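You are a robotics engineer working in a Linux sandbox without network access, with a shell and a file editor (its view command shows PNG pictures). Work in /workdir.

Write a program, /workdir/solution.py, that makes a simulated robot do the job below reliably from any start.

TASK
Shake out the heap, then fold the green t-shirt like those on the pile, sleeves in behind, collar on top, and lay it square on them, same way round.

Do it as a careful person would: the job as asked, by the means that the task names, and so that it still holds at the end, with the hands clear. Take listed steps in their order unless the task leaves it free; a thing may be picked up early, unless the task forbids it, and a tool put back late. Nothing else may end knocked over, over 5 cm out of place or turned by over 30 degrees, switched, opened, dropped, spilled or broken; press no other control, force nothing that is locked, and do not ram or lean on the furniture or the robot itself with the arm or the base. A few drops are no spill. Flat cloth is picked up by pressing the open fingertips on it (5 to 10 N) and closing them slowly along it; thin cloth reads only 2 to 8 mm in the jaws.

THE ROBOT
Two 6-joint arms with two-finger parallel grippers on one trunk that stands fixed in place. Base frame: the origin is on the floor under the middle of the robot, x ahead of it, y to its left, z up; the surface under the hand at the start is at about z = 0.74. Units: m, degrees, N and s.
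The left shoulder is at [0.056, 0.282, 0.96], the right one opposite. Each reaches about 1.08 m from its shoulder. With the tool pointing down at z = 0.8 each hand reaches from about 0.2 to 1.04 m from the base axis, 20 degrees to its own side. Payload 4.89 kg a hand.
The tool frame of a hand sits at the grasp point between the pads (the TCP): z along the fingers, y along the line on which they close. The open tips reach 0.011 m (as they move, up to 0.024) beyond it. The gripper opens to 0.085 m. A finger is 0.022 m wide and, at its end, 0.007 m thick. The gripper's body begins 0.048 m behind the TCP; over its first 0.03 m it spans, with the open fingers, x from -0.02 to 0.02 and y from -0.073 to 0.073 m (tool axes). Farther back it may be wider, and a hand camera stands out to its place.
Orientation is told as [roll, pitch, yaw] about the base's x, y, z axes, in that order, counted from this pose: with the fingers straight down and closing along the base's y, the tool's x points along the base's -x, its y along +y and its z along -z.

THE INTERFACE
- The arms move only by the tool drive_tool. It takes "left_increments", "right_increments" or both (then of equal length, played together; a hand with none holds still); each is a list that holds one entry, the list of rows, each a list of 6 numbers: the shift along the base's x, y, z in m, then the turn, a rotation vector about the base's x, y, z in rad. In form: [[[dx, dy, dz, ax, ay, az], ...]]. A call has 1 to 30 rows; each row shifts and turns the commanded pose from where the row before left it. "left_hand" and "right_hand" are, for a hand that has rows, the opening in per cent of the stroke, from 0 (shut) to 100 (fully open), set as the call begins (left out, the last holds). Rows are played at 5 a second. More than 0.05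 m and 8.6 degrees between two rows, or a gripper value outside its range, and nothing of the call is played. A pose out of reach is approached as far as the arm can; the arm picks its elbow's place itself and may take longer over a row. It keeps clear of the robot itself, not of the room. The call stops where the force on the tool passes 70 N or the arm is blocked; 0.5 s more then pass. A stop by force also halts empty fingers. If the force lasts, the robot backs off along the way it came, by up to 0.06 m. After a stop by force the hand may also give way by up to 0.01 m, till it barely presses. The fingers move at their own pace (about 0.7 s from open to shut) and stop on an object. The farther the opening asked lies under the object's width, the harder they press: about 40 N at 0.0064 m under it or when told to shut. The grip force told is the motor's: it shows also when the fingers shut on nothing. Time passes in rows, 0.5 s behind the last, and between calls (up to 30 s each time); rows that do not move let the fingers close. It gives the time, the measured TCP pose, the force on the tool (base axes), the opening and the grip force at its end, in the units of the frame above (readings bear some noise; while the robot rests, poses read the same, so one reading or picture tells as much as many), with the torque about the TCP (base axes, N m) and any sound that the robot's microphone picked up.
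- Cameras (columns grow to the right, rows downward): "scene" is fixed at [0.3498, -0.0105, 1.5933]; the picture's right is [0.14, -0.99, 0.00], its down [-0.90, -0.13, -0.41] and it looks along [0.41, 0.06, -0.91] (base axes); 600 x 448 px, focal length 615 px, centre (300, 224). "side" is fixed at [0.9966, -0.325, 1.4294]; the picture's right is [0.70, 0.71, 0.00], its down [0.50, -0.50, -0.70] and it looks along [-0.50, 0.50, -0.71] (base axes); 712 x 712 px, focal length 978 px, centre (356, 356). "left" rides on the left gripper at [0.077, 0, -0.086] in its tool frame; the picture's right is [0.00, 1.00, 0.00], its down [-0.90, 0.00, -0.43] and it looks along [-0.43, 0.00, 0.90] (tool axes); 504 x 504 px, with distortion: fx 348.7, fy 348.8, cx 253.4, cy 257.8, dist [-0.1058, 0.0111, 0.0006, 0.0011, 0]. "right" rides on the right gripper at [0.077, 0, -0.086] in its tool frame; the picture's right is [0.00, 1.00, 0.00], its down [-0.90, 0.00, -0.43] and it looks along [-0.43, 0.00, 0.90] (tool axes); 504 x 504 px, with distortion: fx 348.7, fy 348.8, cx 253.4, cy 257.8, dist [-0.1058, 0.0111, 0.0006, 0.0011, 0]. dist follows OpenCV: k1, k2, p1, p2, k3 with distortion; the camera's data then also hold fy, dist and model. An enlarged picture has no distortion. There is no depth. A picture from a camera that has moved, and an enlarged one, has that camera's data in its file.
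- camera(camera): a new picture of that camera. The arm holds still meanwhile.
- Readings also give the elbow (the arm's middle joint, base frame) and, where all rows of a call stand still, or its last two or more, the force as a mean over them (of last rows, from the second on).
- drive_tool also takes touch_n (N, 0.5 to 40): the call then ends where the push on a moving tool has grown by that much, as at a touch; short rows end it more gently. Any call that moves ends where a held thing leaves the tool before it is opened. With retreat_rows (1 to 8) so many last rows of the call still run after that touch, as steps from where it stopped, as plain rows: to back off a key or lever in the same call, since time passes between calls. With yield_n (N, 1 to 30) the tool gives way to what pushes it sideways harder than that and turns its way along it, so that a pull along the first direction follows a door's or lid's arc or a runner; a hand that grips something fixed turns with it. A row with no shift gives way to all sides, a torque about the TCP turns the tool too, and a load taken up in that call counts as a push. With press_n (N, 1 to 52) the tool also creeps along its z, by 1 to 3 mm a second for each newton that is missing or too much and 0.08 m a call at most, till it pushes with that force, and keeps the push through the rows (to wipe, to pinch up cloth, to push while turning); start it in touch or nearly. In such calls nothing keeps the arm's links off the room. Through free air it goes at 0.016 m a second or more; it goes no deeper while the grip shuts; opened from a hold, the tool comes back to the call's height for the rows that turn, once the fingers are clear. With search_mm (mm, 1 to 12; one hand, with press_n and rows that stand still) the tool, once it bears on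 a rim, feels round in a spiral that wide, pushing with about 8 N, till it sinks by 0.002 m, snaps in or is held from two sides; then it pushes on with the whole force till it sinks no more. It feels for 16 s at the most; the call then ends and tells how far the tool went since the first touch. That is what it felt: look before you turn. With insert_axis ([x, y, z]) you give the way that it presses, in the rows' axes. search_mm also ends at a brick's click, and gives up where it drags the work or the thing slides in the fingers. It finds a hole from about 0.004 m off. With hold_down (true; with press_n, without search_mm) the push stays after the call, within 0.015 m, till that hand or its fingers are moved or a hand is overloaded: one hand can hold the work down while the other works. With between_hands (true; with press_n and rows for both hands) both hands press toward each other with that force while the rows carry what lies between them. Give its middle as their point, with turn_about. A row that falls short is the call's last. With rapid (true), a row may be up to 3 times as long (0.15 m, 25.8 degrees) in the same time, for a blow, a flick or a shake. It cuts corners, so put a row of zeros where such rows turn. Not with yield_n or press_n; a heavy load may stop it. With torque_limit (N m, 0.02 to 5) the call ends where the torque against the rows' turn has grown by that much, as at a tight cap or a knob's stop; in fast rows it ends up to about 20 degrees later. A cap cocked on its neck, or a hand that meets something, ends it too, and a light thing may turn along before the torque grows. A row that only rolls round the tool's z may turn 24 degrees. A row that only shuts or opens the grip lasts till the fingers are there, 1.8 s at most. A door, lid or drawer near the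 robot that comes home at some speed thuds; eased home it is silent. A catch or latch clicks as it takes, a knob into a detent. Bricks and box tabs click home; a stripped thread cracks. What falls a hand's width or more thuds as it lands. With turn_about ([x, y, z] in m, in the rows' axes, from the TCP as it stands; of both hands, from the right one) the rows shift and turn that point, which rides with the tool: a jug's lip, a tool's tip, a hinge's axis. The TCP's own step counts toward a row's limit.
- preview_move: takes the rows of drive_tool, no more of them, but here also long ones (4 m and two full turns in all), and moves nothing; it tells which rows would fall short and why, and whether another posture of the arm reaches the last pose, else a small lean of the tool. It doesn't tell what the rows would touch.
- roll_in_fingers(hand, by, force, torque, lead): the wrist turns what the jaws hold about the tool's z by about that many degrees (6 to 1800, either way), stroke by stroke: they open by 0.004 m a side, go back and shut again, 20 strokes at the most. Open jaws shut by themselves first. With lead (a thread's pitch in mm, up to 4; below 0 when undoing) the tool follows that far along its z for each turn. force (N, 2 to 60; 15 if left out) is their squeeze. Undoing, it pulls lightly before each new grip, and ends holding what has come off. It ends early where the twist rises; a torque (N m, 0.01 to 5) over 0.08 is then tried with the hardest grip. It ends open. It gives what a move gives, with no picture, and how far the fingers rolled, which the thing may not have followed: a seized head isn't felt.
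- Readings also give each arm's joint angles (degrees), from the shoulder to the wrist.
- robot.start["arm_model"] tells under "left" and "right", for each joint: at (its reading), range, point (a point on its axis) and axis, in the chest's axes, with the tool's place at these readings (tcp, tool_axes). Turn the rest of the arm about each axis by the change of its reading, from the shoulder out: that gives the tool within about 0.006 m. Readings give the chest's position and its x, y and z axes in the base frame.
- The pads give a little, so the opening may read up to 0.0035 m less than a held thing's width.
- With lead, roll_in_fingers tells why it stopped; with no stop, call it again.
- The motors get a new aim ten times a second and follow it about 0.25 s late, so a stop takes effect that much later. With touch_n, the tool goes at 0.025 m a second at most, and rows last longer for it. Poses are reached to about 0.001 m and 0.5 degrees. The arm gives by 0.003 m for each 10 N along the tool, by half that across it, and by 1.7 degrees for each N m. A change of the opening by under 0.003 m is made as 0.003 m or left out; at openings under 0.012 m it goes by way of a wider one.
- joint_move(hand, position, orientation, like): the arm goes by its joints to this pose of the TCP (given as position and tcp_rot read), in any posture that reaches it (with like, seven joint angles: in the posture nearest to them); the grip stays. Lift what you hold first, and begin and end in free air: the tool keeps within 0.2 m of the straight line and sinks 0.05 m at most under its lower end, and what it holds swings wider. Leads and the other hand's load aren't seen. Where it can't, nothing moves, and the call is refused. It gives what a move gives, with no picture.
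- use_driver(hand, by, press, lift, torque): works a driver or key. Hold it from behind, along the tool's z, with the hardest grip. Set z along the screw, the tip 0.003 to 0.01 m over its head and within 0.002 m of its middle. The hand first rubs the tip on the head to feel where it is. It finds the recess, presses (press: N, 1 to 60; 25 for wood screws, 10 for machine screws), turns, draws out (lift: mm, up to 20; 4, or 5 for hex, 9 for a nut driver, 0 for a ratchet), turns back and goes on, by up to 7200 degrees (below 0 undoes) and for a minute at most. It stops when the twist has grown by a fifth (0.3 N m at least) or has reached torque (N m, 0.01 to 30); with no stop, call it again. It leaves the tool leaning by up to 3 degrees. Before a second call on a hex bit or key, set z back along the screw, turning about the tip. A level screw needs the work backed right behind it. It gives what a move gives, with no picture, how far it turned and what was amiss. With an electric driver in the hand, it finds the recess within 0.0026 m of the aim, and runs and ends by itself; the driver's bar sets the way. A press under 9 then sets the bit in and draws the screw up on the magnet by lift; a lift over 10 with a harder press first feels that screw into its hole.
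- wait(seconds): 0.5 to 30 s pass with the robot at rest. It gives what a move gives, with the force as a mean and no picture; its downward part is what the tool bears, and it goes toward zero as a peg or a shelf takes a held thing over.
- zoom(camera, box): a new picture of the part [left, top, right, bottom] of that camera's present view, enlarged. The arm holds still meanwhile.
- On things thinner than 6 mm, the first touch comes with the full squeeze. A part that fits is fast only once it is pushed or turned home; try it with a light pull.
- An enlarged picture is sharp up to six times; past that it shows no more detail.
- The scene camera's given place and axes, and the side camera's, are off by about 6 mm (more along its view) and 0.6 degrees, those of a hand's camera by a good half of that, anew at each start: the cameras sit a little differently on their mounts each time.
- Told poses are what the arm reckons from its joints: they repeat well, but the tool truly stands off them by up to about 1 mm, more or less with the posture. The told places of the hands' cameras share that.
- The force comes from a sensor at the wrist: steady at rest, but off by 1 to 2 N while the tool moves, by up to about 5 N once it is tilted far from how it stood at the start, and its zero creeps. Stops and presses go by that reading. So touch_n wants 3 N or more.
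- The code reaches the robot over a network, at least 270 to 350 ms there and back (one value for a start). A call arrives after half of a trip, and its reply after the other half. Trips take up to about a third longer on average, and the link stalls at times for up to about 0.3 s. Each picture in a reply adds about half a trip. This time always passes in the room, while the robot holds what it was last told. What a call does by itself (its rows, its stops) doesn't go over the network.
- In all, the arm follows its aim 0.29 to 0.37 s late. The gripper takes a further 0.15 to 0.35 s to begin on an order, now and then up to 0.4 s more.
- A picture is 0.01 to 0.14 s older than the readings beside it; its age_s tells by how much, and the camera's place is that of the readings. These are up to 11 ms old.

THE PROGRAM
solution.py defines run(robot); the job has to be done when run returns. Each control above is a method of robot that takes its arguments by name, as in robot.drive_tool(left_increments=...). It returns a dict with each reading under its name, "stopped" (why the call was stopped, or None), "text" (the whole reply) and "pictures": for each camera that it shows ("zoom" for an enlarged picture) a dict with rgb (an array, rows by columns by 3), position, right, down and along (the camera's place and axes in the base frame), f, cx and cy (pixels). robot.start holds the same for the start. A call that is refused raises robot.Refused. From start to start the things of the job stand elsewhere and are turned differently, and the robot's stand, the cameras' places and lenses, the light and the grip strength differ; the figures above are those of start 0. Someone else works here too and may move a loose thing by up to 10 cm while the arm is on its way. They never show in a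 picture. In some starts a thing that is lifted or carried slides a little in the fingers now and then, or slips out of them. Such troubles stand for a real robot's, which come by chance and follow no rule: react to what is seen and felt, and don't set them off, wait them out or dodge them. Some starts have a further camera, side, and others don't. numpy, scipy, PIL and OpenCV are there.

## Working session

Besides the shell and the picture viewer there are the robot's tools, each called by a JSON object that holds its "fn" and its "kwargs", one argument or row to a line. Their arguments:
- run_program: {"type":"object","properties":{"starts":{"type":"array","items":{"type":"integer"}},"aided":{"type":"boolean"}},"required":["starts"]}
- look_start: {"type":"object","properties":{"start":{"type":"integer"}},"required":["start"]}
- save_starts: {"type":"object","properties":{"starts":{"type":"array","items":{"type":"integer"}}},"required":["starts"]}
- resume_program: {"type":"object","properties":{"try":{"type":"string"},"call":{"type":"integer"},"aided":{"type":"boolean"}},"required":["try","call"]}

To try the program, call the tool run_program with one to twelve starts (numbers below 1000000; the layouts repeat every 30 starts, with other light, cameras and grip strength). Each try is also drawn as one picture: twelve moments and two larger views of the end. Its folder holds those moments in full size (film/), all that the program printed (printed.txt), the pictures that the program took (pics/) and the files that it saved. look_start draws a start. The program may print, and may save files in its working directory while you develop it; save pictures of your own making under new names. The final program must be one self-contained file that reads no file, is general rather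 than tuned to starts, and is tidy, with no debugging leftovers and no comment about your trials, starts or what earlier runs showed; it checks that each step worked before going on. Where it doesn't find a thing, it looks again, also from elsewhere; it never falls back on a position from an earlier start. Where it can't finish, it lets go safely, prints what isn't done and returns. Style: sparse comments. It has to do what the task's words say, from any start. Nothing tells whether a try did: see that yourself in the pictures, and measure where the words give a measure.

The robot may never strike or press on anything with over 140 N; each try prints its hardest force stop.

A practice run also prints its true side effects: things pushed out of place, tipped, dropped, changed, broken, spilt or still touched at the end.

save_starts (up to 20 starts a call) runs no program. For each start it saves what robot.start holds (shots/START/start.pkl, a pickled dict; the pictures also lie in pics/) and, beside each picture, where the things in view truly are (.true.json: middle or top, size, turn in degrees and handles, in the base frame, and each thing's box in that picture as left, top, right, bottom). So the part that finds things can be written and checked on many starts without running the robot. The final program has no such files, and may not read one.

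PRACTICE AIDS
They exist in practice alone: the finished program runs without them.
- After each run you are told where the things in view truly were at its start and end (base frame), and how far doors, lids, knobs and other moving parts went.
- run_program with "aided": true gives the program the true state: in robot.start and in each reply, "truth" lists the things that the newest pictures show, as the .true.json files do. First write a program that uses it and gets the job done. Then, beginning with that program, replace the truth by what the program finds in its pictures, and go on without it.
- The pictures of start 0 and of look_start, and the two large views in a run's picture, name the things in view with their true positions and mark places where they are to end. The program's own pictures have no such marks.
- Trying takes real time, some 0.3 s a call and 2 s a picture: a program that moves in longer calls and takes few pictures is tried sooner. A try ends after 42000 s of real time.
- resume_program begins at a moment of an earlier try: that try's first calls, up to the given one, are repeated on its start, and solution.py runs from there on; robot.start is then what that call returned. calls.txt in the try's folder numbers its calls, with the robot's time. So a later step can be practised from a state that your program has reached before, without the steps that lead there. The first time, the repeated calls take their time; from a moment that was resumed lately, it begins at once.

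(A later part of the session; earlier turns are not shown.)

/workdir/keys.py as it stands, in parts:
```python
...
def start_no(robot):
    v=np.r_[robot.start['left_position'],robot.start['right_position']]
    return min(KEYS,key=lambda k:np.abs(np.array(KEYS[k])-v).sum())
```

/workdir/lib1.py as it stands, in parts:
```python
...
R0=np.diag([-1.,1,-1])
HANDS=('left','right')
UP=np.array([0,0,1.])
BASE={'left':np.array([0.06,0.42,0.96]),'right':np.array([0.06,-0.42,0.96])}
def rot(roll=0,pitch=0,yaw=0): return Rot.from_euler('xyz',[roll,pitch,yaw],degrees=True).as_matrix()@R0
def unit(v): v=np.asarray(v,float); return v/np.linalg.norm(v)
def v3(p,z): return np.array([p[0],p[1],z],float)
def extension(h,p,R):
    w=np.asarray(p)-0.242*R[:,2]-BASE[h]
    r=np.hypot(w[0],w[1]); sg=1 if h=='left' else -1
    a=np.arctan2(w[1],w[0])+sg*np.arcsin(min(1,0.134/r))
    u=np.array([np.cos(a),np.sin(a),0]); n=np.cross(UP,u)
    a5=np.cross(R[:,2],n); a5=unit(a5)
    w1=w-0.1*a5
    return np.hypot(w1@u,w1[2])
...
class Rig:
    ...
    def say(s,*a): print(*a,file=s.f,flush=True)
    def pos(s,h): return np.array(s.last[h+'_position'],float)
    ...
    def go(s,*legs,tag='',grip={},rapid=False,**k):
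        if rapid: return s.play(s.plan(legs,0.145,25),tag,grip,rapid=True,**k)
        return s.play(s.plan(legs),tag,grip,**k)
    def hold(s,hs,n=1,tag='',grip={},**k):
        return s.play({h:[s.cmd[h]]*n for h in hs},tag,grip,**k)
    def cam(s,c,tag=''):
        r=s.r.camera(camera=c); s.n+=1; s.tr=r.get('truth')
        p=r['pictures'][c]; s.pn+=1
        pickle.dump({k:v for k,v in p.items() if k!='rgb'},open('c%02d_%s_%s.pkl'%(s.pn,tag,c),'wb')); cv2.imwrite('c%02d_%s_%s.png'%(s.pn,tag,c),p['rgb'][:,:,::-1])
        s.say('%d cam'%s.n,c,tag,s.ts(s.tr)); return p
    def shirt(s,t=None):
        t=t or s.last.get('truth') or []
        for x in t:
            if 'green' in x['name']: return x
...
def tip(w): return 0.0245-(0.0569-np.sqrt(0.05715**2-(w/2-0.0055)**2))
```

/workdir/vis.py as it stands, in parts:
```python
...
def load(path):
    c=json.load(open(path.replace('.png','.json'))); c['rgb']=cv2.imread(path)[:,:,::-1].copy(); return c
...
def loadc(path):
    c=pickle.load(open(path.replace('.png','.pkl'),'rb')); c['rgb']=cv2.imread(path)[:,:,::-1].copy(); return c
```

View /workdir/pics/v.png

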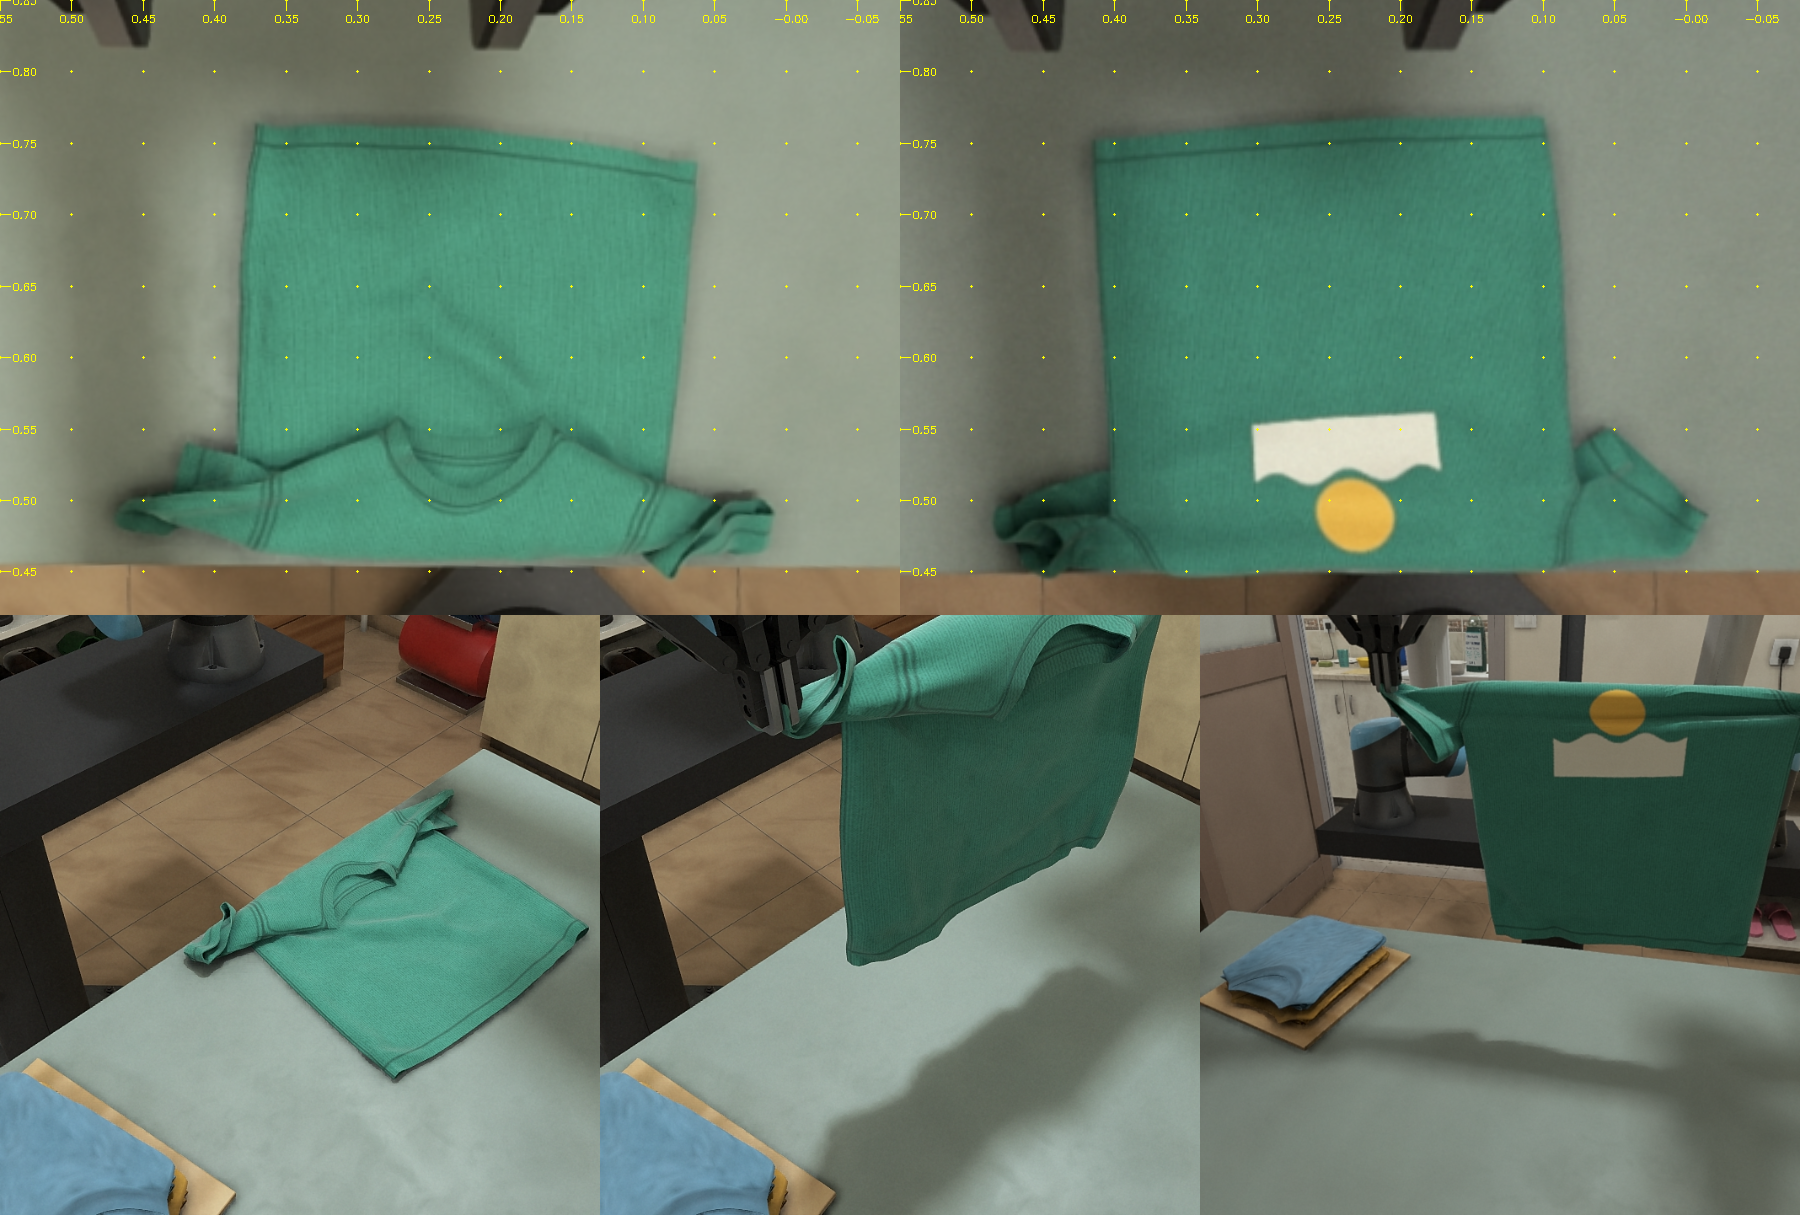

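```bash
cd /workdir; cat > lib2.py <<'E'
from scipy import ndimage as ndi
TZ=0.74
def turn(axis,deg): return Rot.from_rotvec(unit(axis)*np.radians(deg)).as_matrix()
def ang(v): return np.degrees(np.arctan2(v[1],v[0]))
def dirv(a): return np.array([np.cos(np.radians(a)),np.sin(np.radians(a))])
def wrap(a): return (a+180)%360-180
def perp(u): return np.array([-u[1],u[0]])
def wrist_roll(h,p,R):
    w=np.asarray(p)-0.242*R[:,2]-BASE[h]
    sg=1 if h=='left' else -1
    a=np.arctan2(w[1],w[0])+sg*np.arcsin(min(1,0.134/np.hypot(w[0],w[1])))
    a5=unit(np.cross(R[:,2],[-np.sin(a),np.cos(a),0]))
    return np.degrees(np.arctan2(np.cross(-R[:,0],a5)@R[:,2],-R[:,0]@a5))
def carry(h,G,R,limit=0.785,most=80,depth=0.02):
    """pose with the fingertips at G, leaned outward as much as reach needs"""
    G=np.asarray(G,float); ax=np.cross(unit(v3(G-BASE[h],0)),UP); best=None
    for t in np.arange(0,most+1,1.0):
        Q=turn(ax,t)@R; p=G-depth*Q[:,2]; e=extension(h,p,Q)
        if e<=limit: return p,Q
        if best is None or e<best[0]: best=(e,p,Q)
    return best[1:]
def pinch_pose(h,pt,close,w,z=TZ,near=None,tilt0=0,free=50):
    """returns p,R,yaw; both tips on the surface; close: wanted closing direction"""
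    best=None
    base_yaw=ang(close)-90
    ref=ang(np.asarray(pt)-BASE[h][:2]) if near is None else near
    base_yaw=(base_yaw-ref+90)%180-90+ref
    for dy in np.arange(-free,free+1,5):
        for t in np.arange(-38,39,2):
            R=rot(0,-t,base_yaw+dy); tr=np.radians(abs(t))
            p=v3(pt,z)-tip(w)*R[:,2]+UP*0.011*np.sin(tr)+v3(dirv(base_yaw+dy),0)*np.sign(t)*0.005*min(1,abs(t)/10)
            e=extension(h,p+0.02*UP,R)
            cost=abs(dy)*0.6+abs(t-tilt0)+3000*max(0,e-0.79)
            if best is None or cost<best[0]: best=(cost,p,R,base_yaw+dy,t)
    return best[1:]
def project(c,P):
    d=P-np.asarray(c['position'])
    z=d@np.asarray(c['along']); z=np.where(z>1e-3,z,np.nan)
    x=d@np.asarray(c['right'])/z; y=d@np.asarray(c['down'])/z
    if 'dist' in c:
        k1,k2,p1,p2,k3=c['dist']; r2=x*x+y*y
        g=np.where(r2<1.6,1+k1*r2+k2*r2*r2+k3*r2**3,np.nan)
        x,y=x*g+2*p1*x*y+p2*(r2+2*x*x), y*g+p1*(r2+2*y*y)+2*p2*x*y
    return np.stack([c['cx']+c['f']*x,c['cy']+c.get('fy',c['f'])*y],-1)
RES=0.002; GX=np.arange(0.15,1.3,RES); GY=np.arange(-0.7,0.8,RES)
def topview(c,z):
    X,Y=np.meshgrid(GX,GY,indexing='ij')
    uv=np.nan_to_num(project(c,np.stack([X,Y,np.full_like(X,z)],-1)),nan=-10).astype(np.float32)
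    return cv2.remap(cv2.GaussianBlur(c['rgb'],(0,0),0.7),uv[...,0],uv[...,1],cv2.INTER_LINEAR)
def green_pts(c,z,near):
    im=topview(c,z).astype(float); r,g_,b=im[...,0],im[...,1],im[...,2]
    m=((g_-r)/(g_+r+8)>0.16)&(g_>1.03*b)&(g_>25)
    m=ndi.binary_opening(m,iterations=1); lab,n=ndi.label(m)
    X,Y=np.meshgrid(GX,GY,indexing='ij'); wgt=np.exp(-((X-near[0])**2+(Y-near[1])**2)/0.08)
    k=1+np.argmax(ndi.sum(wgt,lab,np.arange(1,n+1))); m=ndi.binary_fill_holes(lab==k)
    return np.stack([X[m],Y[m]],-1)
def pinch(g,P,w,tag,inward=None,force=7,high=0.07,first=None):
    """P: hand->(p,R,...)"""
    hs=list(P); up={h:carry(h,P[h][0]+0.02*P[h][1][:,2]+UP*high,P[h][1],0.795) for h in hs}
    legs=([first] if first else [])+[up,{h:(P[h][0]-0.016*P[h][1][:,2],P[h][1]) for h in hs}|{'n':2}]
    g.go(*legs,tag=tag+'_to',grip={h:w/0.085*100 for h in hs},rapid=True)
    g.go({h:(P[h][0]-0.003*P[h][1][:,2],P[h][1]) for h in hs}|{'n':2},{'n':2},tag=tag+'_pr',press_n=force)
    if inward is None: g.hold(hs,1,tag+'_sh',{h:0 for h in hs},press_n=force)
    else: g.go({h:g.cmd[h][0]+v3(inward[h],0) for h in hs}|{'n':3},{'n':2},tag=tag+'_sh',grip={h:0 for h in hs},press_n=force)
def tips(g,h): return g.cmd[h][0]+0.02*g.cmd[h][1][:,2]
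def look_pose(c,z=1.2):
    for back in np.arange(0.02,0.3,0.01):
        p=np.array([c[0]-back,c[1],z]); R=rot(0,10-(back-0.02)*100,0)
        if extension('left',p,R)<0.79: return p,R
    return p,R
E
cat > e2.py <<'E'
# lay2, hem inward, side pinch, release tilt, transfer grasp, pile path
VAR={1:('fling',0,'diag',0,'vert60','over'),11:('fling',1,'diag',25,'scoop','on'),3:('fling2',1,'across',0,'scoophold','over'),16:('fling2',0,'across',25,'vert85','on'),
     0:('slow',0,'diag',0,'scoop','over'),4:('slow',1,'along',0,'vert60','on'),9:('fling',1,'along',25,'scoophold','on'),12:('slow',0,'across',25,'vert85','over'),
     5:('slow',1,'diag',25,'vert40','on'),26:('fling2',0,'along',0,'scoophold','over'),23:('slow',1,'across',0,'vert60','over'),2:('drag',0,'diag',25,'scoop','on')}
def run(robot):
    g=Rig(robot); no=start_no(robot); lay2,inw,sidep,rel,tg,ppath=VAR[no]; g.say(no,VAR[no])
    T={x['name']:x for x in robot.start['truth']}
    t=g.shirt(); c=np.array(t['centre'][:2]); sg=1 if t['neck'][0]>c[0] else -1
    bl=T['folded blue t-shirt']; bd=T['linen board']
    pc=(np.array(bl['centre'][:2])*2+np.array(T['folded yellow t-shirt']['centre'][:2]))/3; pu=dirv(bl['yaw']+89); PZ=0.79
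    bu=dirv(bd['yaw']+90); ymax=bd['centre'][1]+0.125*abs(bu[1])+0.11*abs(bu[0])
    edge=round((c[0]-0.25)/0.05)*0.05; X0=max(edge,0.42); Y0=max(ymax+0.015,-0.13); g.say('X0,Y0',X0,Y0)
    PARK=(np.array([0.5,-0.3,1.05]),rot())
    def pair(mid,z,w,a,yaw,**k):
        """a: turn of the pair from left-right"""
        return {h:carry(h,v3(np.asarray(mid)+s*w/2*dirv(90+a),z),rot(0,0,yaw[h]+a),**k) for h,s in (('left',1),('right',-1))}
    def release(hs,centre,tag,w=45,back=None):
        legs=[{h:g.cmd[h] for h in hs},{h:carry(h,tips(g,h)+UP*0.08+(0 if back is None else back),g.cmd[h][1],0.8) for h in hs}]
        g.go(*legs,tag=tag+'_op',grip={h:w/0.85 for h in hs},rapid=True)
        g.go({'right':carry('right',tips(g,'right')+[-0.12,-0.12,0.12],g.cmd['right'][1]),'left':carry('left',tips(g,'left')+[-0.03,0.03,0.12],g.cmd['left'][1])},{'left':look_pose(centre),'right':PARK},tag=tag+'_look',grip={'left':100},rapid=True)
        p=g.cam('left',tag); g.cam('side',tag); return p
    # cuffs
    W=lambda x,y:c+sg*(np.array([x,y])-[0.703,0.079])
    ga=(W(0.749,-0.028),(0.0,1)); gb=(W(0.640,0.173),(-1,1))
    G={'right':ga,'left':gb} if sg>0 else {'right':gb,'left':ga}
    P={h:pinch_pose(h,G[h][0],G[h][1],0.042,near=10) for h in HANDS}
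    g.say({h:P[h][2:] for h in HANDS})
    pinch(g,P,0.042,'cuff',high=0.14)
    a0=ang(G['left'][0]-G['right'][0])-90; yaw={h:P[h][2]-a0 for h in HANDS}
    xc=X0+0.175; mid=np.array([min(xc,0.7),Y0+0.08])
    g.go({h:carry(h,tips(g,h)+UP*0.1,g.cmd[h][1],0.795) for h in HANDS},pair((c+mid)/2,1.0,0.32,a0/2,yaw),pair(mid,1.13,0.40,-10,yaw),tag='lift')
    d=v3(dirv(80),0)
    g.go({h:g.cmd[h][0]+s*0.06*d for h,s in (('left',1),('right',-1))}|{'n':6},tag='stretch',touch_n=3.5)
    w=np.linalg.norm(tips(g,'left')-tips(g,'right'))-0.012; g.say('width',w)
    y1=Y0+0.04
    shake=[pair(mid,1.2,w,-10,yaw),{},pair(mid,1.1,w-0.05,-10,yaw),{}]*2
    g.go(*shake,*[pair(mid+(np.array([xc,y1])-mid)*k/5,1.12,w,-10-80*k/5,yaw)|{'n':2} for k in range(1,6)],tag='shake',rapid=True)
    g.go(*[pair([xc,y1+s],z,w,-90,yaw,most=80 if z>0.85 else 45) for s,z in ((0.01,1.05),(0.12,0.95),(0.24,0.84),(0.34,0.765))],tag='lay1')
    release(HANDS,[xc,y1+0.17],'lay1')
    # hem
    t=g.shirt(g.tr); H=np.array(t['own_corners'])[:2,:2]; M=H.mean(0); u=unit(np.array(t['neck'][:2])-M)
    e=unit(H[1]-H[0]); u=perp(e)*np.sign(perp(e)@u)
    down=e[0]*u[1]-e[1]*u[0]<0; g.say('face down',down)
    C={'left':H[0],'right':H[1]}   # corner 0 has to end at the left when face down, hem near
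    C={'left':H[1],'right':H[0]}
    out={h:unit(unit(C[h]-M)-u) for h in HANDS}
    a0=wrap(ang(C['left']-C['right'])-90); g.say('a0',a0)
    P={h:pinch_pose(h,C[h]-0.010*out[h],out[h],0.04,near=a0*0.7) for h in HANDS}
    g.say({h:P[h][2:] for h in HANDS})
    pinch(g,P,0.04,'hem',inward={h:-0.012*out[h] for h in HANDS} if inw else None,first={h:carry(h,v3(C[h]+0.05*out[h],0.98),P[h][1]) for h in HANDS})
    w=np.linalg.norm(tips(g,'left')-tips(g,'right'))-(0 if inw else 0.008); g.say('width',w)
    yaw={h:P[h][2]-a0 for h in HANDS}; m0=(tips(g,'left')+tips(g,'right'))[:2]/2
    yc=Y0+0.25; xh=X0+0.035
    m1=m0+0.08*u; m2=np.array([0.5 if 'fling' in lay2 else min(xh+0.42,0.9),yc]); 
    if 'fling' in lay2: m2[0]=xh-0.1
    legs=[pair(m0+0.02*u,0.84,w,a0,yaw),pair(m1,1.0,w,a0*0.85,yaw)]+[pair(m1+(m2-m1)*k/4,min(1.21,1.05+0.08*k),w,a0*0.85*(1-k/4),yaw) for k in range(1,5)]
    g.go(*legs,{'n':2},tag='lift2')
    g.cam('side','hang2')
    if lay2=='slow': g.go(*[pair([min(xh+s,m2[0]),yc],z,w,0,yaw) for s,z in ((0.41,1.15),(0.28,1.0),(0.14,0.87),(0,0.765))],tag='lay2')
    if lay2=='drag': g.go(*[pair([min(xh+s,m2[0]),yc],z,w,0,yaw) for s,z in ((0.41,1.15),(0.24,1.0),(0.08,0.87),(0,0.765))],tag='lay2')
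    if lay2=='fling': g.go(*[pair([xh+s,yc],z,w,0,yaw) for s,z in ((0.03,1.22),(0.16,1.21),(0.27,1.16),(0.26,1.05),(0.19,0.94),(0.11,0.86),(0.05,0.80),(0.02,0.775),(0,0.765))],tag='lay2',rapid=True)
    if lay2=='fling2': g.go(*[pair([xh+s,yc],z,w,0,yaw) for s,z in ((0.03,1.22),(0.16,1.22),(0.28,1.19),(0.20,1.09),(0.13,0.97),(0.08,0.86),(0.04,0.79),(0,0.765))],tag='lay2',rapid=True)
    pic=release(HANDS,[xh+0.2,yc],'lay2')
    # sides
    t=g.shirt(g.tr); H=np.array(t['own_corners'])[:2,:2]; M=H.mean(0); N=np.array(t['neck'][:2]); u=unit(N-M); v=perp(u)
    for s in (1,-1):
        t=g.shirt(g.tr); H=np.array(t['own_corners'])[:2,:2]
        pts=green_pts(pic,0.746,M+0.2*u); L=(pts-M)@u; Vv=(pts-M)@v*s
        hc=H[np.argmax((H-M)@v*s)]
        sc=Vv+0.15*L; sc[L<0.2]=-1; top=pts[sc>sc.max()-0.008].mean(0)
        so=unit(s*v-0.2*u); ho={'diag':unit(s*v-u),'across':s*v,'along':u}[sidep]
        hp={'diag':hc-0.010*ho,'across':hc-0.008*s*v+0.016*u,'along':hc-0.013*s*v+0.014*u}[sidep]
        sp=top-0.008*so
        if sidep=='along': sp=top-0.012*so-0.01*u; so=perp(so)
        P={'right':pinch_pose('right',hp,ho,0.036,near=30),'left':pinch_pose('left',sp,so,0.036,near=0)}
        g.say('side',s,'hem',hp.round(3),'sleeve',sp.round(3),{h:P[h][2:] for h in HANDS})
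        pinch(g,P,0.036,'side%d'%s,first={h:carry(h,P[h][0]+UP*0.16,P[h][1]) for h in HANDS})
        G0={h:tips(g,h)[:2] for h in HANDS}; line=0.099; legs=[]
        for f in np.linspace(0,180,10)[1:]:
            leg={}
            for h in HANDS:
                r=(G0[h]-M)@v*s-line-0.008
                q=G0[h]-s*v*r*(1-np.cos(np.radians(f)))
                z=TZ+0.008+max(r,0.05)*0.85*np.sin(np.radians(f))+(0.010 if h=='right' else 0.018)*f/180
                leg[h]=carry(h,v3(q,z),turn(v3(u,0)*s,rel*f/180)@g.cmd[h][1],0.795,40)
            legs.append(leg)
        g.go(*legs,tag='fold%d'%s)
        pic=release(HANDS,M+0.2*u,'fold%d'%s,w=32)
    # half
    pts=green_pts(pic,0.75,M+0.2*u); L=(pts-M)@u; Vv=(pts-M)@v
    k=L<0.08; vl,vr=np.percentile(Vv[k],[99,1]); l0=np.percentile(L[abs(Vv)<0.07],0.5); l1=np.percentile(L,99.7)
    g.say('strip',vl,vr,l0,l1)
    P={h:pinch_pose(h,M+(l0+0.010)*u+vv*v,u,0.04,near=ang(u)-90*s,tilt0=14,free=25) for h,s,vv in (('left',1,vl-0.027),('right',-1,vr+0.027))}
    g.say({h:P[h][2:] for h in HANDS})
    pinch(g,P,0.04,'half',first={h:carry(h,P[h][0]+UP*0.16+v3(v,0)*s*0.04,P[h][1]) for h,s in (('left',1),('right',-1))})
    G0={h:tips(g,h)[:2] for h in HANDS}; r=(l1-l0)-0.229-0.012
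    D=max(0.02,G0['right'][0]+2*r-0.83); legs=[]
    for h in HANDS: G0[h]=G0[h]-D*u
    legs.append({h:carry(h,v3(G0[h]+0.8*D*u,TZ+0.025),g.cmd[h][1],0.795,40) for h in HANDS})
    for f in np.linspace(0,180,11):
        legs.append({h:carry(h,v3(G0[h]+u*r*(1-np.cos(np.radians(f))),TZ+0.025+r*0.8*np.sin(np.radians(f))+0.01*f/180),turn(v3(v,0),rel*f/180*0.6)@g.cmd[h][1],0.795,40) for h in HANDS})
    g.go(*legs,tag='half')
    cen=M+(l1-D-0.115)*u
    pic=release(HANDS,cen,'half',w=35)
    # transfer
    pts=green_pts(pic,0.755,cen); L=(pts-cen)@u; Vv=(pts-cen)@v
    l0=np.percentile(L[abs(Vv)<0.04],0.5); l1=np.percentile(L,99.7); vl,vr=np.percentile(Vv[L<l0+0.08],[99,1]); g.say('packet',l0,l1,vl,vr)
    F=cen+l0*u+(vl+vr)/2*v; h='right'; LP=(np.array([0.5,0.45,1.05]),rot())
    if tg.startswith('vert'):
        wd=int(tg[4:])/1000
        P={h:pinch_pose(h,F+(wd/2-0.016)*u,u,wd,z=TZ+0.004,near=ang(u)+90,free=10)}; g.say(P[h][2:])
        pinch(g,P,wd,'grab',first={'left':LP,'right':carry(h,P[h][0]+UP*0.16,P[h][1])},force=8); th=25; inset=0.012
    else:
        wd=0.06; th=52; R=turn(v3(v,0),-th)@rot(0,0,ang(u)+90); yl=R[:,1]*np.sign(-R[2,1])
        def at(s,dz=0): return v3(F+s*u,TZ+dz)-tip(wd)*R[:,2]-(wd/2+0.007)*yl
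        if tg=='scoophold':
            Q=pinch_pose('left',F+0.16*u,u,0.0,z=TZ+0.022,near=ang(u)-90,tilt0=20,free=10)
            g.go({'left':(Q[0]+UP*0.1,Q[1]),h:(at(-0.04,0.12),R)},{'left':(Q[0]+UP*0.01,Q[1]),h:(at(-0.03,0.012),R)}|{'n':2},tag='scoop_to',grip={h:wd/0.00085,'left':0},rapid=True)
            g.go({'left':Q[0]-UP*0.025}|{'n':3},tag='holddn',touch_n=3)
        else: g.go({'left':LP,h:(at(-0.04,0.12),R)},{h:(at(-0.03,0.012),R)}|{'n':2},tag='scoop_to',grip={h:wd/0.00085},rapid=True)
        g.go({h:at(-0.03,-0.01)}|{'n':2},tag='touch',touch_n=3)
        dz=g.pos(h)[2]-at(0)[2]; g.say('dz',dz)
        g.go({h:at(0.035,dz+0.0003)}|{'n':5},tag='slide'); g.cam('side','slide')
        g.hold([h],1,'scoop_sh',{h:0}); inset=0.02
        if tg=='scoophold': g.go({'left':g.cmd['left'][0]+UP*0.1},{'left':LP},tag='lift_l',rapid=True)
    g.cam('side','grab')
    G0=tips(g,h)[:2]; y0=ang(u)+90; y1=ang(pu)-90; pv=v3(perp(pu),0)
    far=pc+0.1145*pu; ZH=PZ+0.27
    path={'on':((0.03,0.25),(0.0,0.21),(-0.07,0.15),(-0.15,0.08),(-0.229+inset,0.022)),'over':((0.07,0.25),(0.04,0.17),(-0.03,0.11),(-0.12,0.06),(-0.229+inset,0.022))}[ppath]
    S=far+path[0][0]*pu; a=G0+0.15*u
    legs=[{h:carry(h,v3(G0+0.02*u,TZ+0.09),turn(v3(v,0),-(th-15) if th>30 else 0)@rot(0,0,y0))},{h:carry(h,v3(a,TZ+0.25),rot(0,0,y0))}]
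    legs+=[{h:carry(h,v3(a+(S-a)*k/6,ZH),rot(0,0,y0+(y1-y0)*k/6))} for k in range(1,7)]
    g.go(*legs,{'n':2},tag='carry'); g.cam('side','hang'); g.cam('scene','hang')
    g.go(*[{h:carry(h,v3(far+s*pu,PZ+z),turn(pv,-th*k/4)@rot(0,0,y1)),'step':0.03} for k,(s,z) in enumerate(path)],tag='place')
    g.cam('scene','place')
    p,R=g.cmd[h]
    g.go({h:g.cmd[h]},{h:p-0.04*R[:,2]-0.02*v3(pu,0),'n':2},{h:p+[-0.1,0,0.12]},tag='let',grip={h:35},rapid=True)
    g.go({h:carry(h,v3(pc,1.05),rot(0,15,ang(pu)),most=0)},tag='look',grip={h:100},rapid=True)
    g.cam('right','end'); g.cam('scene','end'); g.cam('side','end')
E
cat lib1.py lib2.py keys.py e2.py > solution.py
cat > dry.py <<'E'
"""kinematic dry run: checks row limits, reach, wrist roll and timing with a scripted cloth"""
import sys,pickle,json,importlib.util,os,numpy as np
from scipy.spatial.transform import Rotation as Rot
import lib1
from lib1 import rot,extension,R0
def roll(h,p,R):
    w=np.asarray(p)-0.242*R[:,2]-lib1.BASE[h]; sg=1 if h=='left' else -1
    a=np.arctan2(w[1],w[0])+sg*np.arcsin(min(1,0.134/np.hypot(w[0],w[1])))
    a5=np.cross(R[:,2],[-np.sin(a),np.cos(a),0]); s5=np.linalg.norm(a5); a5/=s5
    return np.degrees(np.arctan2(np.cross(-R[:,0],a5)@R[:,2],-R[:,0]@a5)),s5,a,a5
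def balls(h,p,R):
    _,_,a,a5=roll(h,p,R); W=p-0.242*R[:,2]; n=np.array([-np.sin(a),np.cos(a),0])*(1 if h=='left' else -1)
    w2=W-0.1*a5; w1=w2+0.127*n
    S=lib1.BASE[h]+0.007*-n; d=w1-S; L=min(np.linalg.norm(d),0.816); e=d/np.linalg.norm(d); up=np.cross(e,n); up*=np.sign(up[2])
    x=(L*L+0.425**2-0.392**2)/(2*L); E=S+x*e+np.sqrt(max(0,0.425**2-x*x))*up
    B=[(p-k*R[:,2],r) for k,r in ((0,0.02),(0.05,0.045),(0.1,0.045),(0.15,0.045),(0.2,0.045),(0.242,0.05),(0.28,0.045))]+[(p+0.077*R[:,0]-0.086*R[:,2],0.025),(w2,0.05),(w2-0.04*n,0.045),(w1,0.05),(w1+0.04*n,0.045)]+[(w1+(E-w1)*k,0.045) for k in (0.25,0.5,0.75,1)]
    return np.array([b[0] for b in B]),np.array([b[1] for b in B])
class Fake:
    class Refused(Exception): pass
    def __init__(s,no,world):
        s.start=pickle.load(open(f'/workdir/shots/{no}/start.pkl','rb')); s.world=world
        s.start['truth']=json.load(open(f'/workdir/shots/{no}/pics/000_scene.true.json'))['things']
        s.st={h:[np.array(s.start[h+'_position']),rot(*s.start[h+'_tcp_rot'])] for h in lib1.HANDS}; s.op={h:0.085 for h in lib1.HANDS}; s.t=0; s.n=0; s.warn=[]
    def reply(s,stopped=None):
        r={'t':s.t,'stopped':stopped,'text':'','pictures':{},'truth':s.start['truth']}
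        for h,(p,R) in s.st.items():
            r[h+'_position']=p.tolist(); r[h+'_tcp_rot']=Rot.from_matrix(R@R0.T).as_euler('xyz',degrees=True).tolist(); r[h+'_ft_force']=[0,0,0]; r[h+'_opening']=s.op[h]
        return r
    def drive_tool(s,**k):
        s.n+=1; hs=[h for h in lib1.HANDS if h+'_increments' in k]; n=len(k[hs[0]+'_increments'][0]); assert 1<=n<=30
        m=3 if k.get('rapid') else 1; W={}
        for h in hs:
            if h+'_hand' in k: assert 0<=k[h+'_hand']<=100; s.op[h]=max(0.003,k[h+'_hand']*0.00085); s.t+=0.5
        stop=None
        for i in range(n):
            for h in hs:
                r=np.array(k[h+'_increments'][0][i]); assert np.linalg.norm(r[:3])<=0.05*m and np.degrees(np.linalg.norm(r[3:]))<=8.6*m,(s.n,r)
                s.st[h]=[s.st[h][0]+r[:3],Rot.from_rotvec(r[3:]).as_matrix()@s.st[h][1]]
                p,R=s.st[h]; e=extension(h,p,R); q,s5,_,_=roll(h,p,R)
                if e>0.805: W['ext '+h]=max(W.get('ext '+h,0),round(e,3))
                if abs(q)>160: W['roll '+h]=round(q)
                if s5<0.3: W['sing '+h]=round(s5,2)
                c,rr=balls(h,p,R); low=(c[1:,2]-rr[1:]).min()
                if low<0.745: W['low '+h]=min(W.get('low '+h,1),round(low,3))
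            (a,ra),(b,rb)=[balls(h,*s.st[h]) for h in lib1.HANDS]
            gap=(np.linalg.norm(a[:,None]-b[None],axis=-1)-ra[:,None]-rb[None]).min()
            if gap<0.035: W['gap']=min(W.get('gap',1),round(gap,3))
            s.t+=0.2
            if 'touch_n' in k and i>=n//2: stop='stopped in row: the force on the tool changed by as much as was asked'; break
        s.t+=1.0
        if W: s.warn.append((s.n,{a:float(b) for a,b in W.items()}))
        return s.reply(stop)
    def camera(s,camera):
        s.n+=1; s.t+=0.4; r=s.reply(); r['pictures']={camera:dict(s.start['pictures'][camera])}; s.world(s,camera,r); return r
E
cat > dry2.py <<'E'
from dry import *
os.makedirs('/tmp/dry',exist_ok=True); os.chdir('/tmp/dry')
spec=importlib.util.spec_from_file_location('sol','/workdir/solution.py'); S=importlib.util.module_from_spec(spec); spec.loader.exec_module(S)
for no in S.VAR:
    st={'k':0}
    def world(f,cam,r):
        if cam=='left': st['k']+=1
        T={x['name']:x for x in f.start['truth']}; c=T['green t-shirt']['centre']; sg=T['green t-shirt']['neck'][0]>c[0]
        X0,Y0=[float(a) for a in [l for l in open('log.txt') if l.startswith('X0')][0].split()[1:]]; st['X'],st['Y']=X0,Y0
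        if st['k']==1:
            H=[[X0+0.33,Y0+0.08,0.74],[X0+0.02,Y0+0.08,0.74]]; N=[X0+0.175,Y0+0.3,0.74]
            if not sg: H=H[::-1]
        else: H=[[X0+0.02,Y0+0.093,0.74],[X0+0.02,Y0+0.407,0.74]]; N=[X0+0.42,Y0+0.25,0.74]
        r['truth']=[{'name':'green t-shirt','own_corners':H+H,'neck':N}]
    def gp(pic,z,near):
        X,Y=np.meshgrid(np.arange(0,0.41,0.002),np.arange(-0.25,0.25,0.002)); k=st['k']
        m=(abs(Y)<0.157)|((X>0.27)&(X<0.34)) if k<4 else abs(Y)<0.095
        o=np.array([st['X']+0.02,st['Y']+0.25])
        if k>=5: m&=X<0.229; o[0]=near[0]-0.115
        return np.stack([X[m],Y[m]],-1)+o
    S.green_pts=gp
    f=Fake(no,world); S.run(f)
    tags={int(l.split()[0]):l.split()[1] for l in open('log.txt') if l[0].isdigit() and ' t=' in l}
    print(no,'t=%.0f'%f.t,[l.strip() for l in open('log.txt') if l.startswith(('a0','face'))],[(tags[n],w) for n,w in f.warn])
E
python3 dry2.py
```

```text
1 t=125 ['face down True', 'a0 90.0'] [('lay1', {'roll right': -167.0, 'gap': 0.029}), ('lay1_op', {'roll right': -167.0, 'gap': 0.022}), ('lay1_look', {'roll right': -167.0}), ('hem_to', {'gap': 0.028, 'roll left': 161.0}), ('lift2', {'gap': 0.021}), ('side-1_to', {'gap': 0.009}), ('side-1_pr', {'gap': 0.021}), ('side-1_sh', {'gap': 0.024}), ('fold-1', {'gap': 0.004})]
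11 t=128 ['face down False', 'a0 -90.0'] [('lay1_op', {'gap': 0.031}), ('hem_sh', {'gap': 0.034}), ('side-1_to', {'gap': 0.032})]
3 t=132 ['face down True', 'a0 90.0'] [('lay1', {'roll right': -165.0}), ('lay1_op', {'roll right': -165.0}), ('lay1_look', {'roll right': -165.0}), ('hem_to', {'gap': 0.025, 'roll left': 162.0}), ('hem_pr', {'roll left': 162.0}), ('hem_sh', {'roll left': 161.0}), ('lift2', {'roll left': 160.0, 'gap': 0.022}), ('fold1', {'gap': 0.017}), ('fold1_op', {'gap': 0.011}), ('side-1_to', {'gap': -0.019}), ('side-1_pr', {'gap': -0.013}), ('side-1_sh', {'gap': -0.01}), ('fold-1', {'gap': -0.024}), ('fold-1_op', {'gap': 0.025}), ('look', {'ext right': 0.827})]
16 t=125 ['face down False', 'a0 -90.0'] [('lay1_op', {'gap': 0.028}), ('side-1_to', {'gap': 0.021}), ('fold-1', {'gap': 0.029})]
0 t=128 ['face down True', 'a0 90.0'] [('lay1', {'roll right': -173.0}), ('lay1_op', {'roll right': -173.0}), ('lay1_look', {'roll right': -175.0}), ('hem_to', {'roll left': 169.0}), ('hem_pr', {'roll left': 169.0}), ('hem_sh', {'roll left': 169.0}), ('lift2', {'roll left': 162.0})]
4 t=127 ['face down False', 'a0 -90.0'] [('fold1_op', {'gap': 0.032})]
9 t=132 ['face down False', 'a0 -90.0'] []
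12 t=126 ['face down False', 'a0 -90.0'] []
5 t=127 ['face down False', 'a0 -90.0'] []
26 t=131 ['face down False', 'a0 -90.0'] []
23 t=126 ['face down False', 'a0 -90.0'] [('fold1', {'gap': 0.033}), ('fold1_op', {'gap': 0.025})]
2 t=128 ['face down True', 'a0 90.0'] [('lay1', {'roll right': -172.0}), ('lay1_op', {'roll right': -172.0}), ('lay1_look', {'roll right': -174.0}), ('hem_to', {'roll left': 171.0}), ('hem_pr', {'roll left': 171.0}), ('hem_sh', {'roll left': 171.0}), ('lift2', {'roll left': 163.0})]
```

```bash
cd /workdir; python3 - <<'E'
s=open('lib2.py').read()
a=s.index('def wrist_roll'); b=s.index('def project')
new='''BALL_R=np.array([.02,.045,.045,.045,.045,.05,.045,.025,.05,.045,.05,.045,.045,.045,.045,.045])
def arm_shape(h,p,R):
    """For tool poses (n,3),(n,3,3): stretch of the arm, wrist roll and balls that cover it."""
    side=1 if h=='left' else -1
    x,z=R[:,:,0],R[:,:,2]
    wrist=p-0.242*z; w=wrist-BASE[h]
    a=np.arctan2(w[:,1],w[:,0])+side*np.arcsin(np.minimum(1,0.134/np.hypot(w[:,0],w[:,1])))
    n=np.stack([-np.sin(a),np.cos(a),0*a],-1)
    link=np.cross(z,n); bend=np.linalg.norm(link,axis=1); link/=bend[:,None]
    roll=np.degrees(np.arctan2((np.cross(-x,link)*z).sum(1),(-x*link).sum(1)))
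    w2=wrist-0.1*link; w1=w2+0.127*side*n
    d=w1-BASE[h]; stretch=np.linalg.norm(d,axis=1); e=d/stretch[:,None]
    span=np.clip(stretch,0.1,0.816); along=(span**2+0.425**2-0.392**2)/(2*span)
    elbow=BASE[h]+along[:,None]*e+np.sqrt(np.maximum(0,0.425**2-along**2))[:,None]*np.cross(e,n)
    balls=[p-k*z for k in (0,.05,.1,.15,.2,.242,.28)]+[p+0.077*x-0.086*z,w2,w2-0.04*side*n,w1,w1+0.04*side*n]+[w1+(elbow-w1)*k for k in (.25,.5,.75,1)]
    balls=np.stack(balls,1)
    low=(balls[:,1:,2]-BALL_R[1:]).min(1)
    strain=4000*np.maximum(0,stretch-0.787)+3*np.maximum(0,abs(roll)-150)+4000*np.maximum(0,TZ+0.008-low)+300*np.maximum(0,0.45-bend)
    return strain,balls
def choose(options):
    """options: hand -> (p,R,cost); the cheapest poses that keep the arms apart"""
    cost={}; balls={}
    for h,(p,R,c) in options.items():
        st,balls[h]=arm_shape(h,p,R); cost[h]=c+st
    pick={h:int(np.argmin(c)) for h,c in cost.items()}
    def crowd(h,idx,o):
        d=np.linalg.norm(balls[h][idx][:,:,None]-balls[o][pick[o]],axis=-1)-BALL_R[:,None]-BALL_R
        return 1500*np.maximum(0,0.04-d.min((1,2)))
    if len(options)==2 and crowd('left',[pick['left']],'right')[0]>0:
        for h,o in (('right','left'),('left','right'))*2:
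            idx=np.argsort(cost[h])[:250]
            pick[h]=int(idx[np.argmin(cost[h][idx]+crowd(h,idx,o))])
    return {h:(options[h][0][i],options[h][1][i]) for h,i in pick.items()}
_g=np.stack(np.meshgrid(np.arange(-80,81,4.),np.arange(-80,81,4.),[0.]),-1).reshape(-1,3)
_g=_g[np.linalg.norm(_g,axis=1)<=82]
LEAN_COST=np.linalg.norm(_g,axis=1); LEANS=Rot.from_rotvec(_g,degrees=True).as_matrix()
def reach(wish):
    """wish: hand -> (fingertip point, R). Leans the tools as far as needed."""
    o={}
    for h,(G,R) in wish.items():
        Q=LEANS@R; o[h]=(np.asarray(G,float)-0.02*Q[:,:,2],Q,LEAN_COST*0.5+LEAN_COST**2/80)
    return choose(o)
def carry(h,G,R,*a,**k): return reach({h:(G,R)})[h]
def pinch_options(h,pt,close,w,z=TZ,near=None,tilt0=0,free=50):
    y0=ang(close)-90
    ref=ang(np.asarray(pt)-BASE[h][:2]) if near is None else near
    y0=(y0-ref+90)%180-90+ref
    dy,t=[a.ravel() for a in np.meshgrid(np.arange(-free,free+1,5.),np.arange(-38,39,2.))]
    R=Rot.from_euler('xyz',np.stack([0*t,-t,y0+dy],-1),degrees=True).as_matrix()@R0
    fwd=np.stack([np.cos(np.radians(y0+dy)),np.sin(np.radians(y0+dy)),0*t],-1)
    p=v3(pt,z)-tip(w)*R[:,:,2]+UP*0.011*np.sin(np.radians(abs(t)))[:,None]+fwd*0.005*np.clip(t/10,-1,1)[:,None]
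    return p,R,abs(dy)*0.6+abs(t-tilt0)
def pinch_poses(o):
    P=choose(o); out={}
    for h,(p,R) in P.items():
        e=Rot.from_matrix(R@R0.T).as_euler('xyz',degrees=True); out[h]=(p,R,round(e[2]),round(-e[1]))
    return out
def pinch_pose(h,*a,**k): return pinch_poses({h:pinch_options(h,*a,**k)})[h]
def clampyaw(h,G,yaw):
    r=ang(np.asarray(G)[:2]-BASE[h][:2])+(10 if h=='left' else -10)
    return np.clip(yaw,r-135,r+135)
'''
s=s[:a]+new+s[b:]
s=s.replace("up={h:carry(h,P[h][0]+0.02*P[h][1][:,2]+UP*high,P[h][1],0.795) for h in hs}","up=reach({h:(P[h][0]+0.02*P[h][1][:,2]+UP*high,P[h][1]) for h in hs})")
open('lib2.py','w').write(s)
s=open('e2.py').read()
s=s.replace("""        return {h:carry(h,v3(np.asarray(mid)+s*w/2*dirv(90+a),z),rot(0,0,yaw[h]+a),**k) for h,s in (('left',1),('right',-1))}""",
"""        G={h:v3(np.asarray(mid)+s*w/2*dirv(90+a),z) for h,s in (('left',1),('right',-1))}
        return reach({h:(G[h],rot(0,0,clampyaw(h,G[h],yaw[h]+a))) for h in HANDS})""")
s=s.replace("{h:carry(h,tips(g,h)+UP*0.08+(0 if back is None else back),g.cmd[h][1],0.8) for h in hs}]","reach({h:(tips(g,h)+UP*0.08,g.cmd[h][1]) for h in hs})]")
s=s.replace("P={h:pinch_pose(h,G[h][0],G[h][1],0.042,near=10) for h in HANDS}","P=pinch_poses({h:pinch_options(h,G[h][0],G[h][1],0.042,near=10) for h in HANDS})")
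s=s.replace("P={h:pinch_pose(h,C[h]-0.010*out[h],out[h],0.04,near=a0*0.7) for h in HANDS}","P=pinch_poses({h:pinch_options(h,C[h]-0.010*out[h],out[h],0.04,near=a0*0.3+(-20 if h=='left' else 20)) for h in HANDS})")
s=s.replace("first={h:carry(h,v3(C[h]+0.05*out[h],0.98),P[h][1]) for h in HANDS}","first=reach({h:(v3(C[h]+0.05*out[h],0.98),P[h][1]) for h in HANDS})")
s=s.replace("P={'right':pinch_pose('right',hp,ho,0.036,near=30),'left':pinch_pose('left',sp,so,0.036,near=0)}","P=pinch_poses({'right':pinch_options('right',hp,ho,0.036,near=30),'left':pinch_options('left',sp,so,0.036,near=0)})")
s=s.replace("first={h:carry(h,P[h][0]+UP*0.16,P[h][1]) for h in HANDS}","first=reach({h:(P[h][0]+UP*0.16,P[h][1]) for h in HANDS})")
s=s.replace("leg[h]=carry(h,v3(q,z),turn(v3(u,0)*s,rel*f/180)@g.cmd[h][1],0.795,40)\n            legs.append(leg)","leg[h]=(v3(q,z),turn(v3(u,0)*s,rel*f/180)@g.cmd[h][1])\n            legs.append(reach(leg))")
s=s.replace("P={h:pinch_pose(h,M+(l0+0.010)*u+vv*v,u,0.04,near=ang(u)-90*s,tilt0=14,free=25) for h,s,vv in (('left',1,vl-0.027),('right',-1,vr+0.027))}","P=pinch_poses({h:pinch_options(h,M+(l0+0.010)*u+vv*v,u,0.04,near=ang(u)-90*s,tilt0=14,free=25) for h,s,vv in (('left',1,vl-0.027),('right',-1,vr+0.027))})")
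s=s.replace("legs.append({h:carry(h,v3(G0[h]+u*r*(1-np.cos(np.radians(f))),TZ+0.025+r*0.8*np.sin(np.radians(f))+0.01*f/180),turn(v3(v,0),rel*f/180*0.6)@g.cmd[h][1],0.795,40) for h in HANDS})","legs.append(reach({h:(v3(G0[h]+u*r*(1-np.cos(np.radians(f))),TZ+0.025+r*0.8*np.sin(np.radians(f))+0.01*f/180),turn(v3(v,0),-rel*f/180*0.6)@g.cmd[h][1]) for h in HANDS}))")
s=s.replace("turn(v3(u,0)*s,rel*f/180)","turn(v3(u,0)*s,-rel*f/180)")
s=s.replace("1:('fling',0,'diag',0","1:('fling',0,'across',0").replace("3:('fling2',1,'across',0","3:('fling2',1,'along',0").replace("12:('slow',0,'across',25","12:('slow',0,'diag',25")
open('e2.py','w').write(s)
E
cat lib1.py lib2.py keys.py e2.py > solution.py; time python3 dry2.py; cat /tmp/dry/log.txt | grep -v '^  ' | cut -c1-150 | awk '{print $1,$2,$3}' | tr '\n' ';'
```

```text
1 t=126 ['face down True', 'a0 90.0'] []
11 t=128 ['face down False', 'a0 -90.0'] [('hem_sh', {'gap': 0.034})]
3 t=133 ['face down True', 'a0 90.0'] [('lift2', {'gap': 0.035})]
16 t=126 ['face down False', 'a0 -90.0'] []
0 t=128 ['face down True', 'a0 90.0'] []
4 t=128 ['face down False', 'a0 -90.0'] []
9 t=132 ['face down False', 'a0 -90.0'] []
12 t=126 ['face down False', 'a0 -90.0'] []
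5 t=127 ['face down False', 'a0 -90.0'] []
26 t=131 ['face down False', 'a0 -90.0'] []
23 t=126 ['face down False', 'a0 -90.0'] []
2 t=128 ['face down True', 'a0 90.0'] []
2 ('drag', 0,;X0,Y0 0.45 -0.13;{'left': (45, 0),;1 cuff_to t=3.0;2 cuff_pr t=4.8;3 cuff_sh t=7.0;4 lift t=10.2;5 stretch t=12.0;width 0.4679999999999999 ;6 shake t=16.6;7 lay1 t=20.2;8 lay1_op t=22.6;9 lay1_look t=25.3;10 cam left;11 cam side;face down True;a0 90.0 ;{'left': (-45, 0),;12 hem_to t=29.5;13 hem_pr t=31.3;14 hem_sh t=33.5;width 0.28785786437626903 ;15 lift2 t=39.3;16 cam side;17 lay2 t=43.7;18 lay2_op t=46.1;19 lay2_look t=49.2;20 cam left;21 cam side;side 1 hem;22 side1_to t=53.6;23 side1_pr t=55.4;24 side1_sh t=57.6;25 fold1 t=60.4;26 fold1_op t=62.8;27 fold1_look t=65.3;28 cam left;29 cam side;side -1 hem;30 side-1_to t=69.3;31 side-1_pr t=71.1;32 side-1_sh t=73.3;33 fold-1 t=76.1;34 fold-1_op t=78.5;35 fold-1_look t=81.0;36 cam left;37 cam side;strip 0.09400000000000032 -0.09399999999999985;{'left': (-90, 14),;38 half_to t=85.2;39 half_pr t=87.0;40 half_sh t=89.2;41 half t=93.4;42 half_op t=95.8;43 half_look t=98.5;44 cam left;45 cam side;packet -0.11499999999999999 0.11299999999999999;46 scoop_to t=102.2;47 touch t=103.6;dz -0.010000000000000009 ;48 slide t=105.6;49 cam side;50 scoop_sh t=107.7;51 cam side;52 carry t=115.1;53 carry t=116.7;54 cam side;55 cam scene;56 place t=121.3;57 cam scene;58 let t=124.0;59 look t=126.5;60 cam right;61 cam scene;62 cam side;
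real	0m8.516s
user	0m8.354s
sys	0m0.284s
```

```bash
cd /workdir; python3 - <<'E'
s=open('e2.py').read()
s=s.replace("turn(v3(u,0)*s,-rel*f/180)","turn(v3(u,0)*s,rel*f/180)").replace("turn(v3(v,0),-rel*f/180*0.6)","turn(v3(v,0),rel*f/180*0.6)")
open('e2.py','w').write(s)
s=open('lib2.py').read()
s=s.replace("def tips(g,h)","    if max(g.last[h+'_opening'] for h in hs)>0.02: g.hold(hs,1,tag+'_s2',{h:0 for h in hs},press_n=force)\ndef tips(g,h)")
open('lib2.py','w').write(s)
E
cat lib1.py lib2.py keys.py e2.py > solution.py; python3 dry2.py
python3 - <<'E'
import sys; sys.path.insert(0,'/workdir')
import os; os.chdir('/workdir')
exec(open('solution.py').read())
from vis import loadc
for n in [0,10,25,27]:
    p=green_pts(loadc(f'runs/005_start{n}/c07_end_left.png'),0.746,[0.6,0.25]); print(len(p)*4e-6,p.min(0),p.max(0))
E
```

```text
1 t=126 ['face down True', 'a0 90.0'] []
11 t=128 ['face down False', 'a0 -90.0'] [('hem_sh', {'gap': 0.034})]
3 t=133 ['face down True', 'a0 90.0'] [('lift2', {'gap': 0.035})]
16 t=126 ['face down False', 'a0 -90.0'] []
0 t=128 ['face down True', 'a0 90.0'] []
4 t=128 ['face down False', 'a0 -90.0'] []
9 t=132 ['face down False', 'a0 -90.0'] []
12 t=126 ['face down False', 'a0 -90.0'] []
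5 t=127 ['face down False', 'a0 -90.0'] []
26 t=131 ['face down False', 'a0 -90.0'] []
23 t=126 ['face down False', 'a0 -90.0'] []
2 t=128 ['face down True', 'a0 90.0'] []
0.096568 [0.448 0.012] [0.762 0.468]
0.08866399999999999 [0.648 0.004] [0.948 0.446]
0.094276 [0.468 0.004] [0.776 0.482]
0.094456 [0.452 0.004] [0.788 0.448]
```

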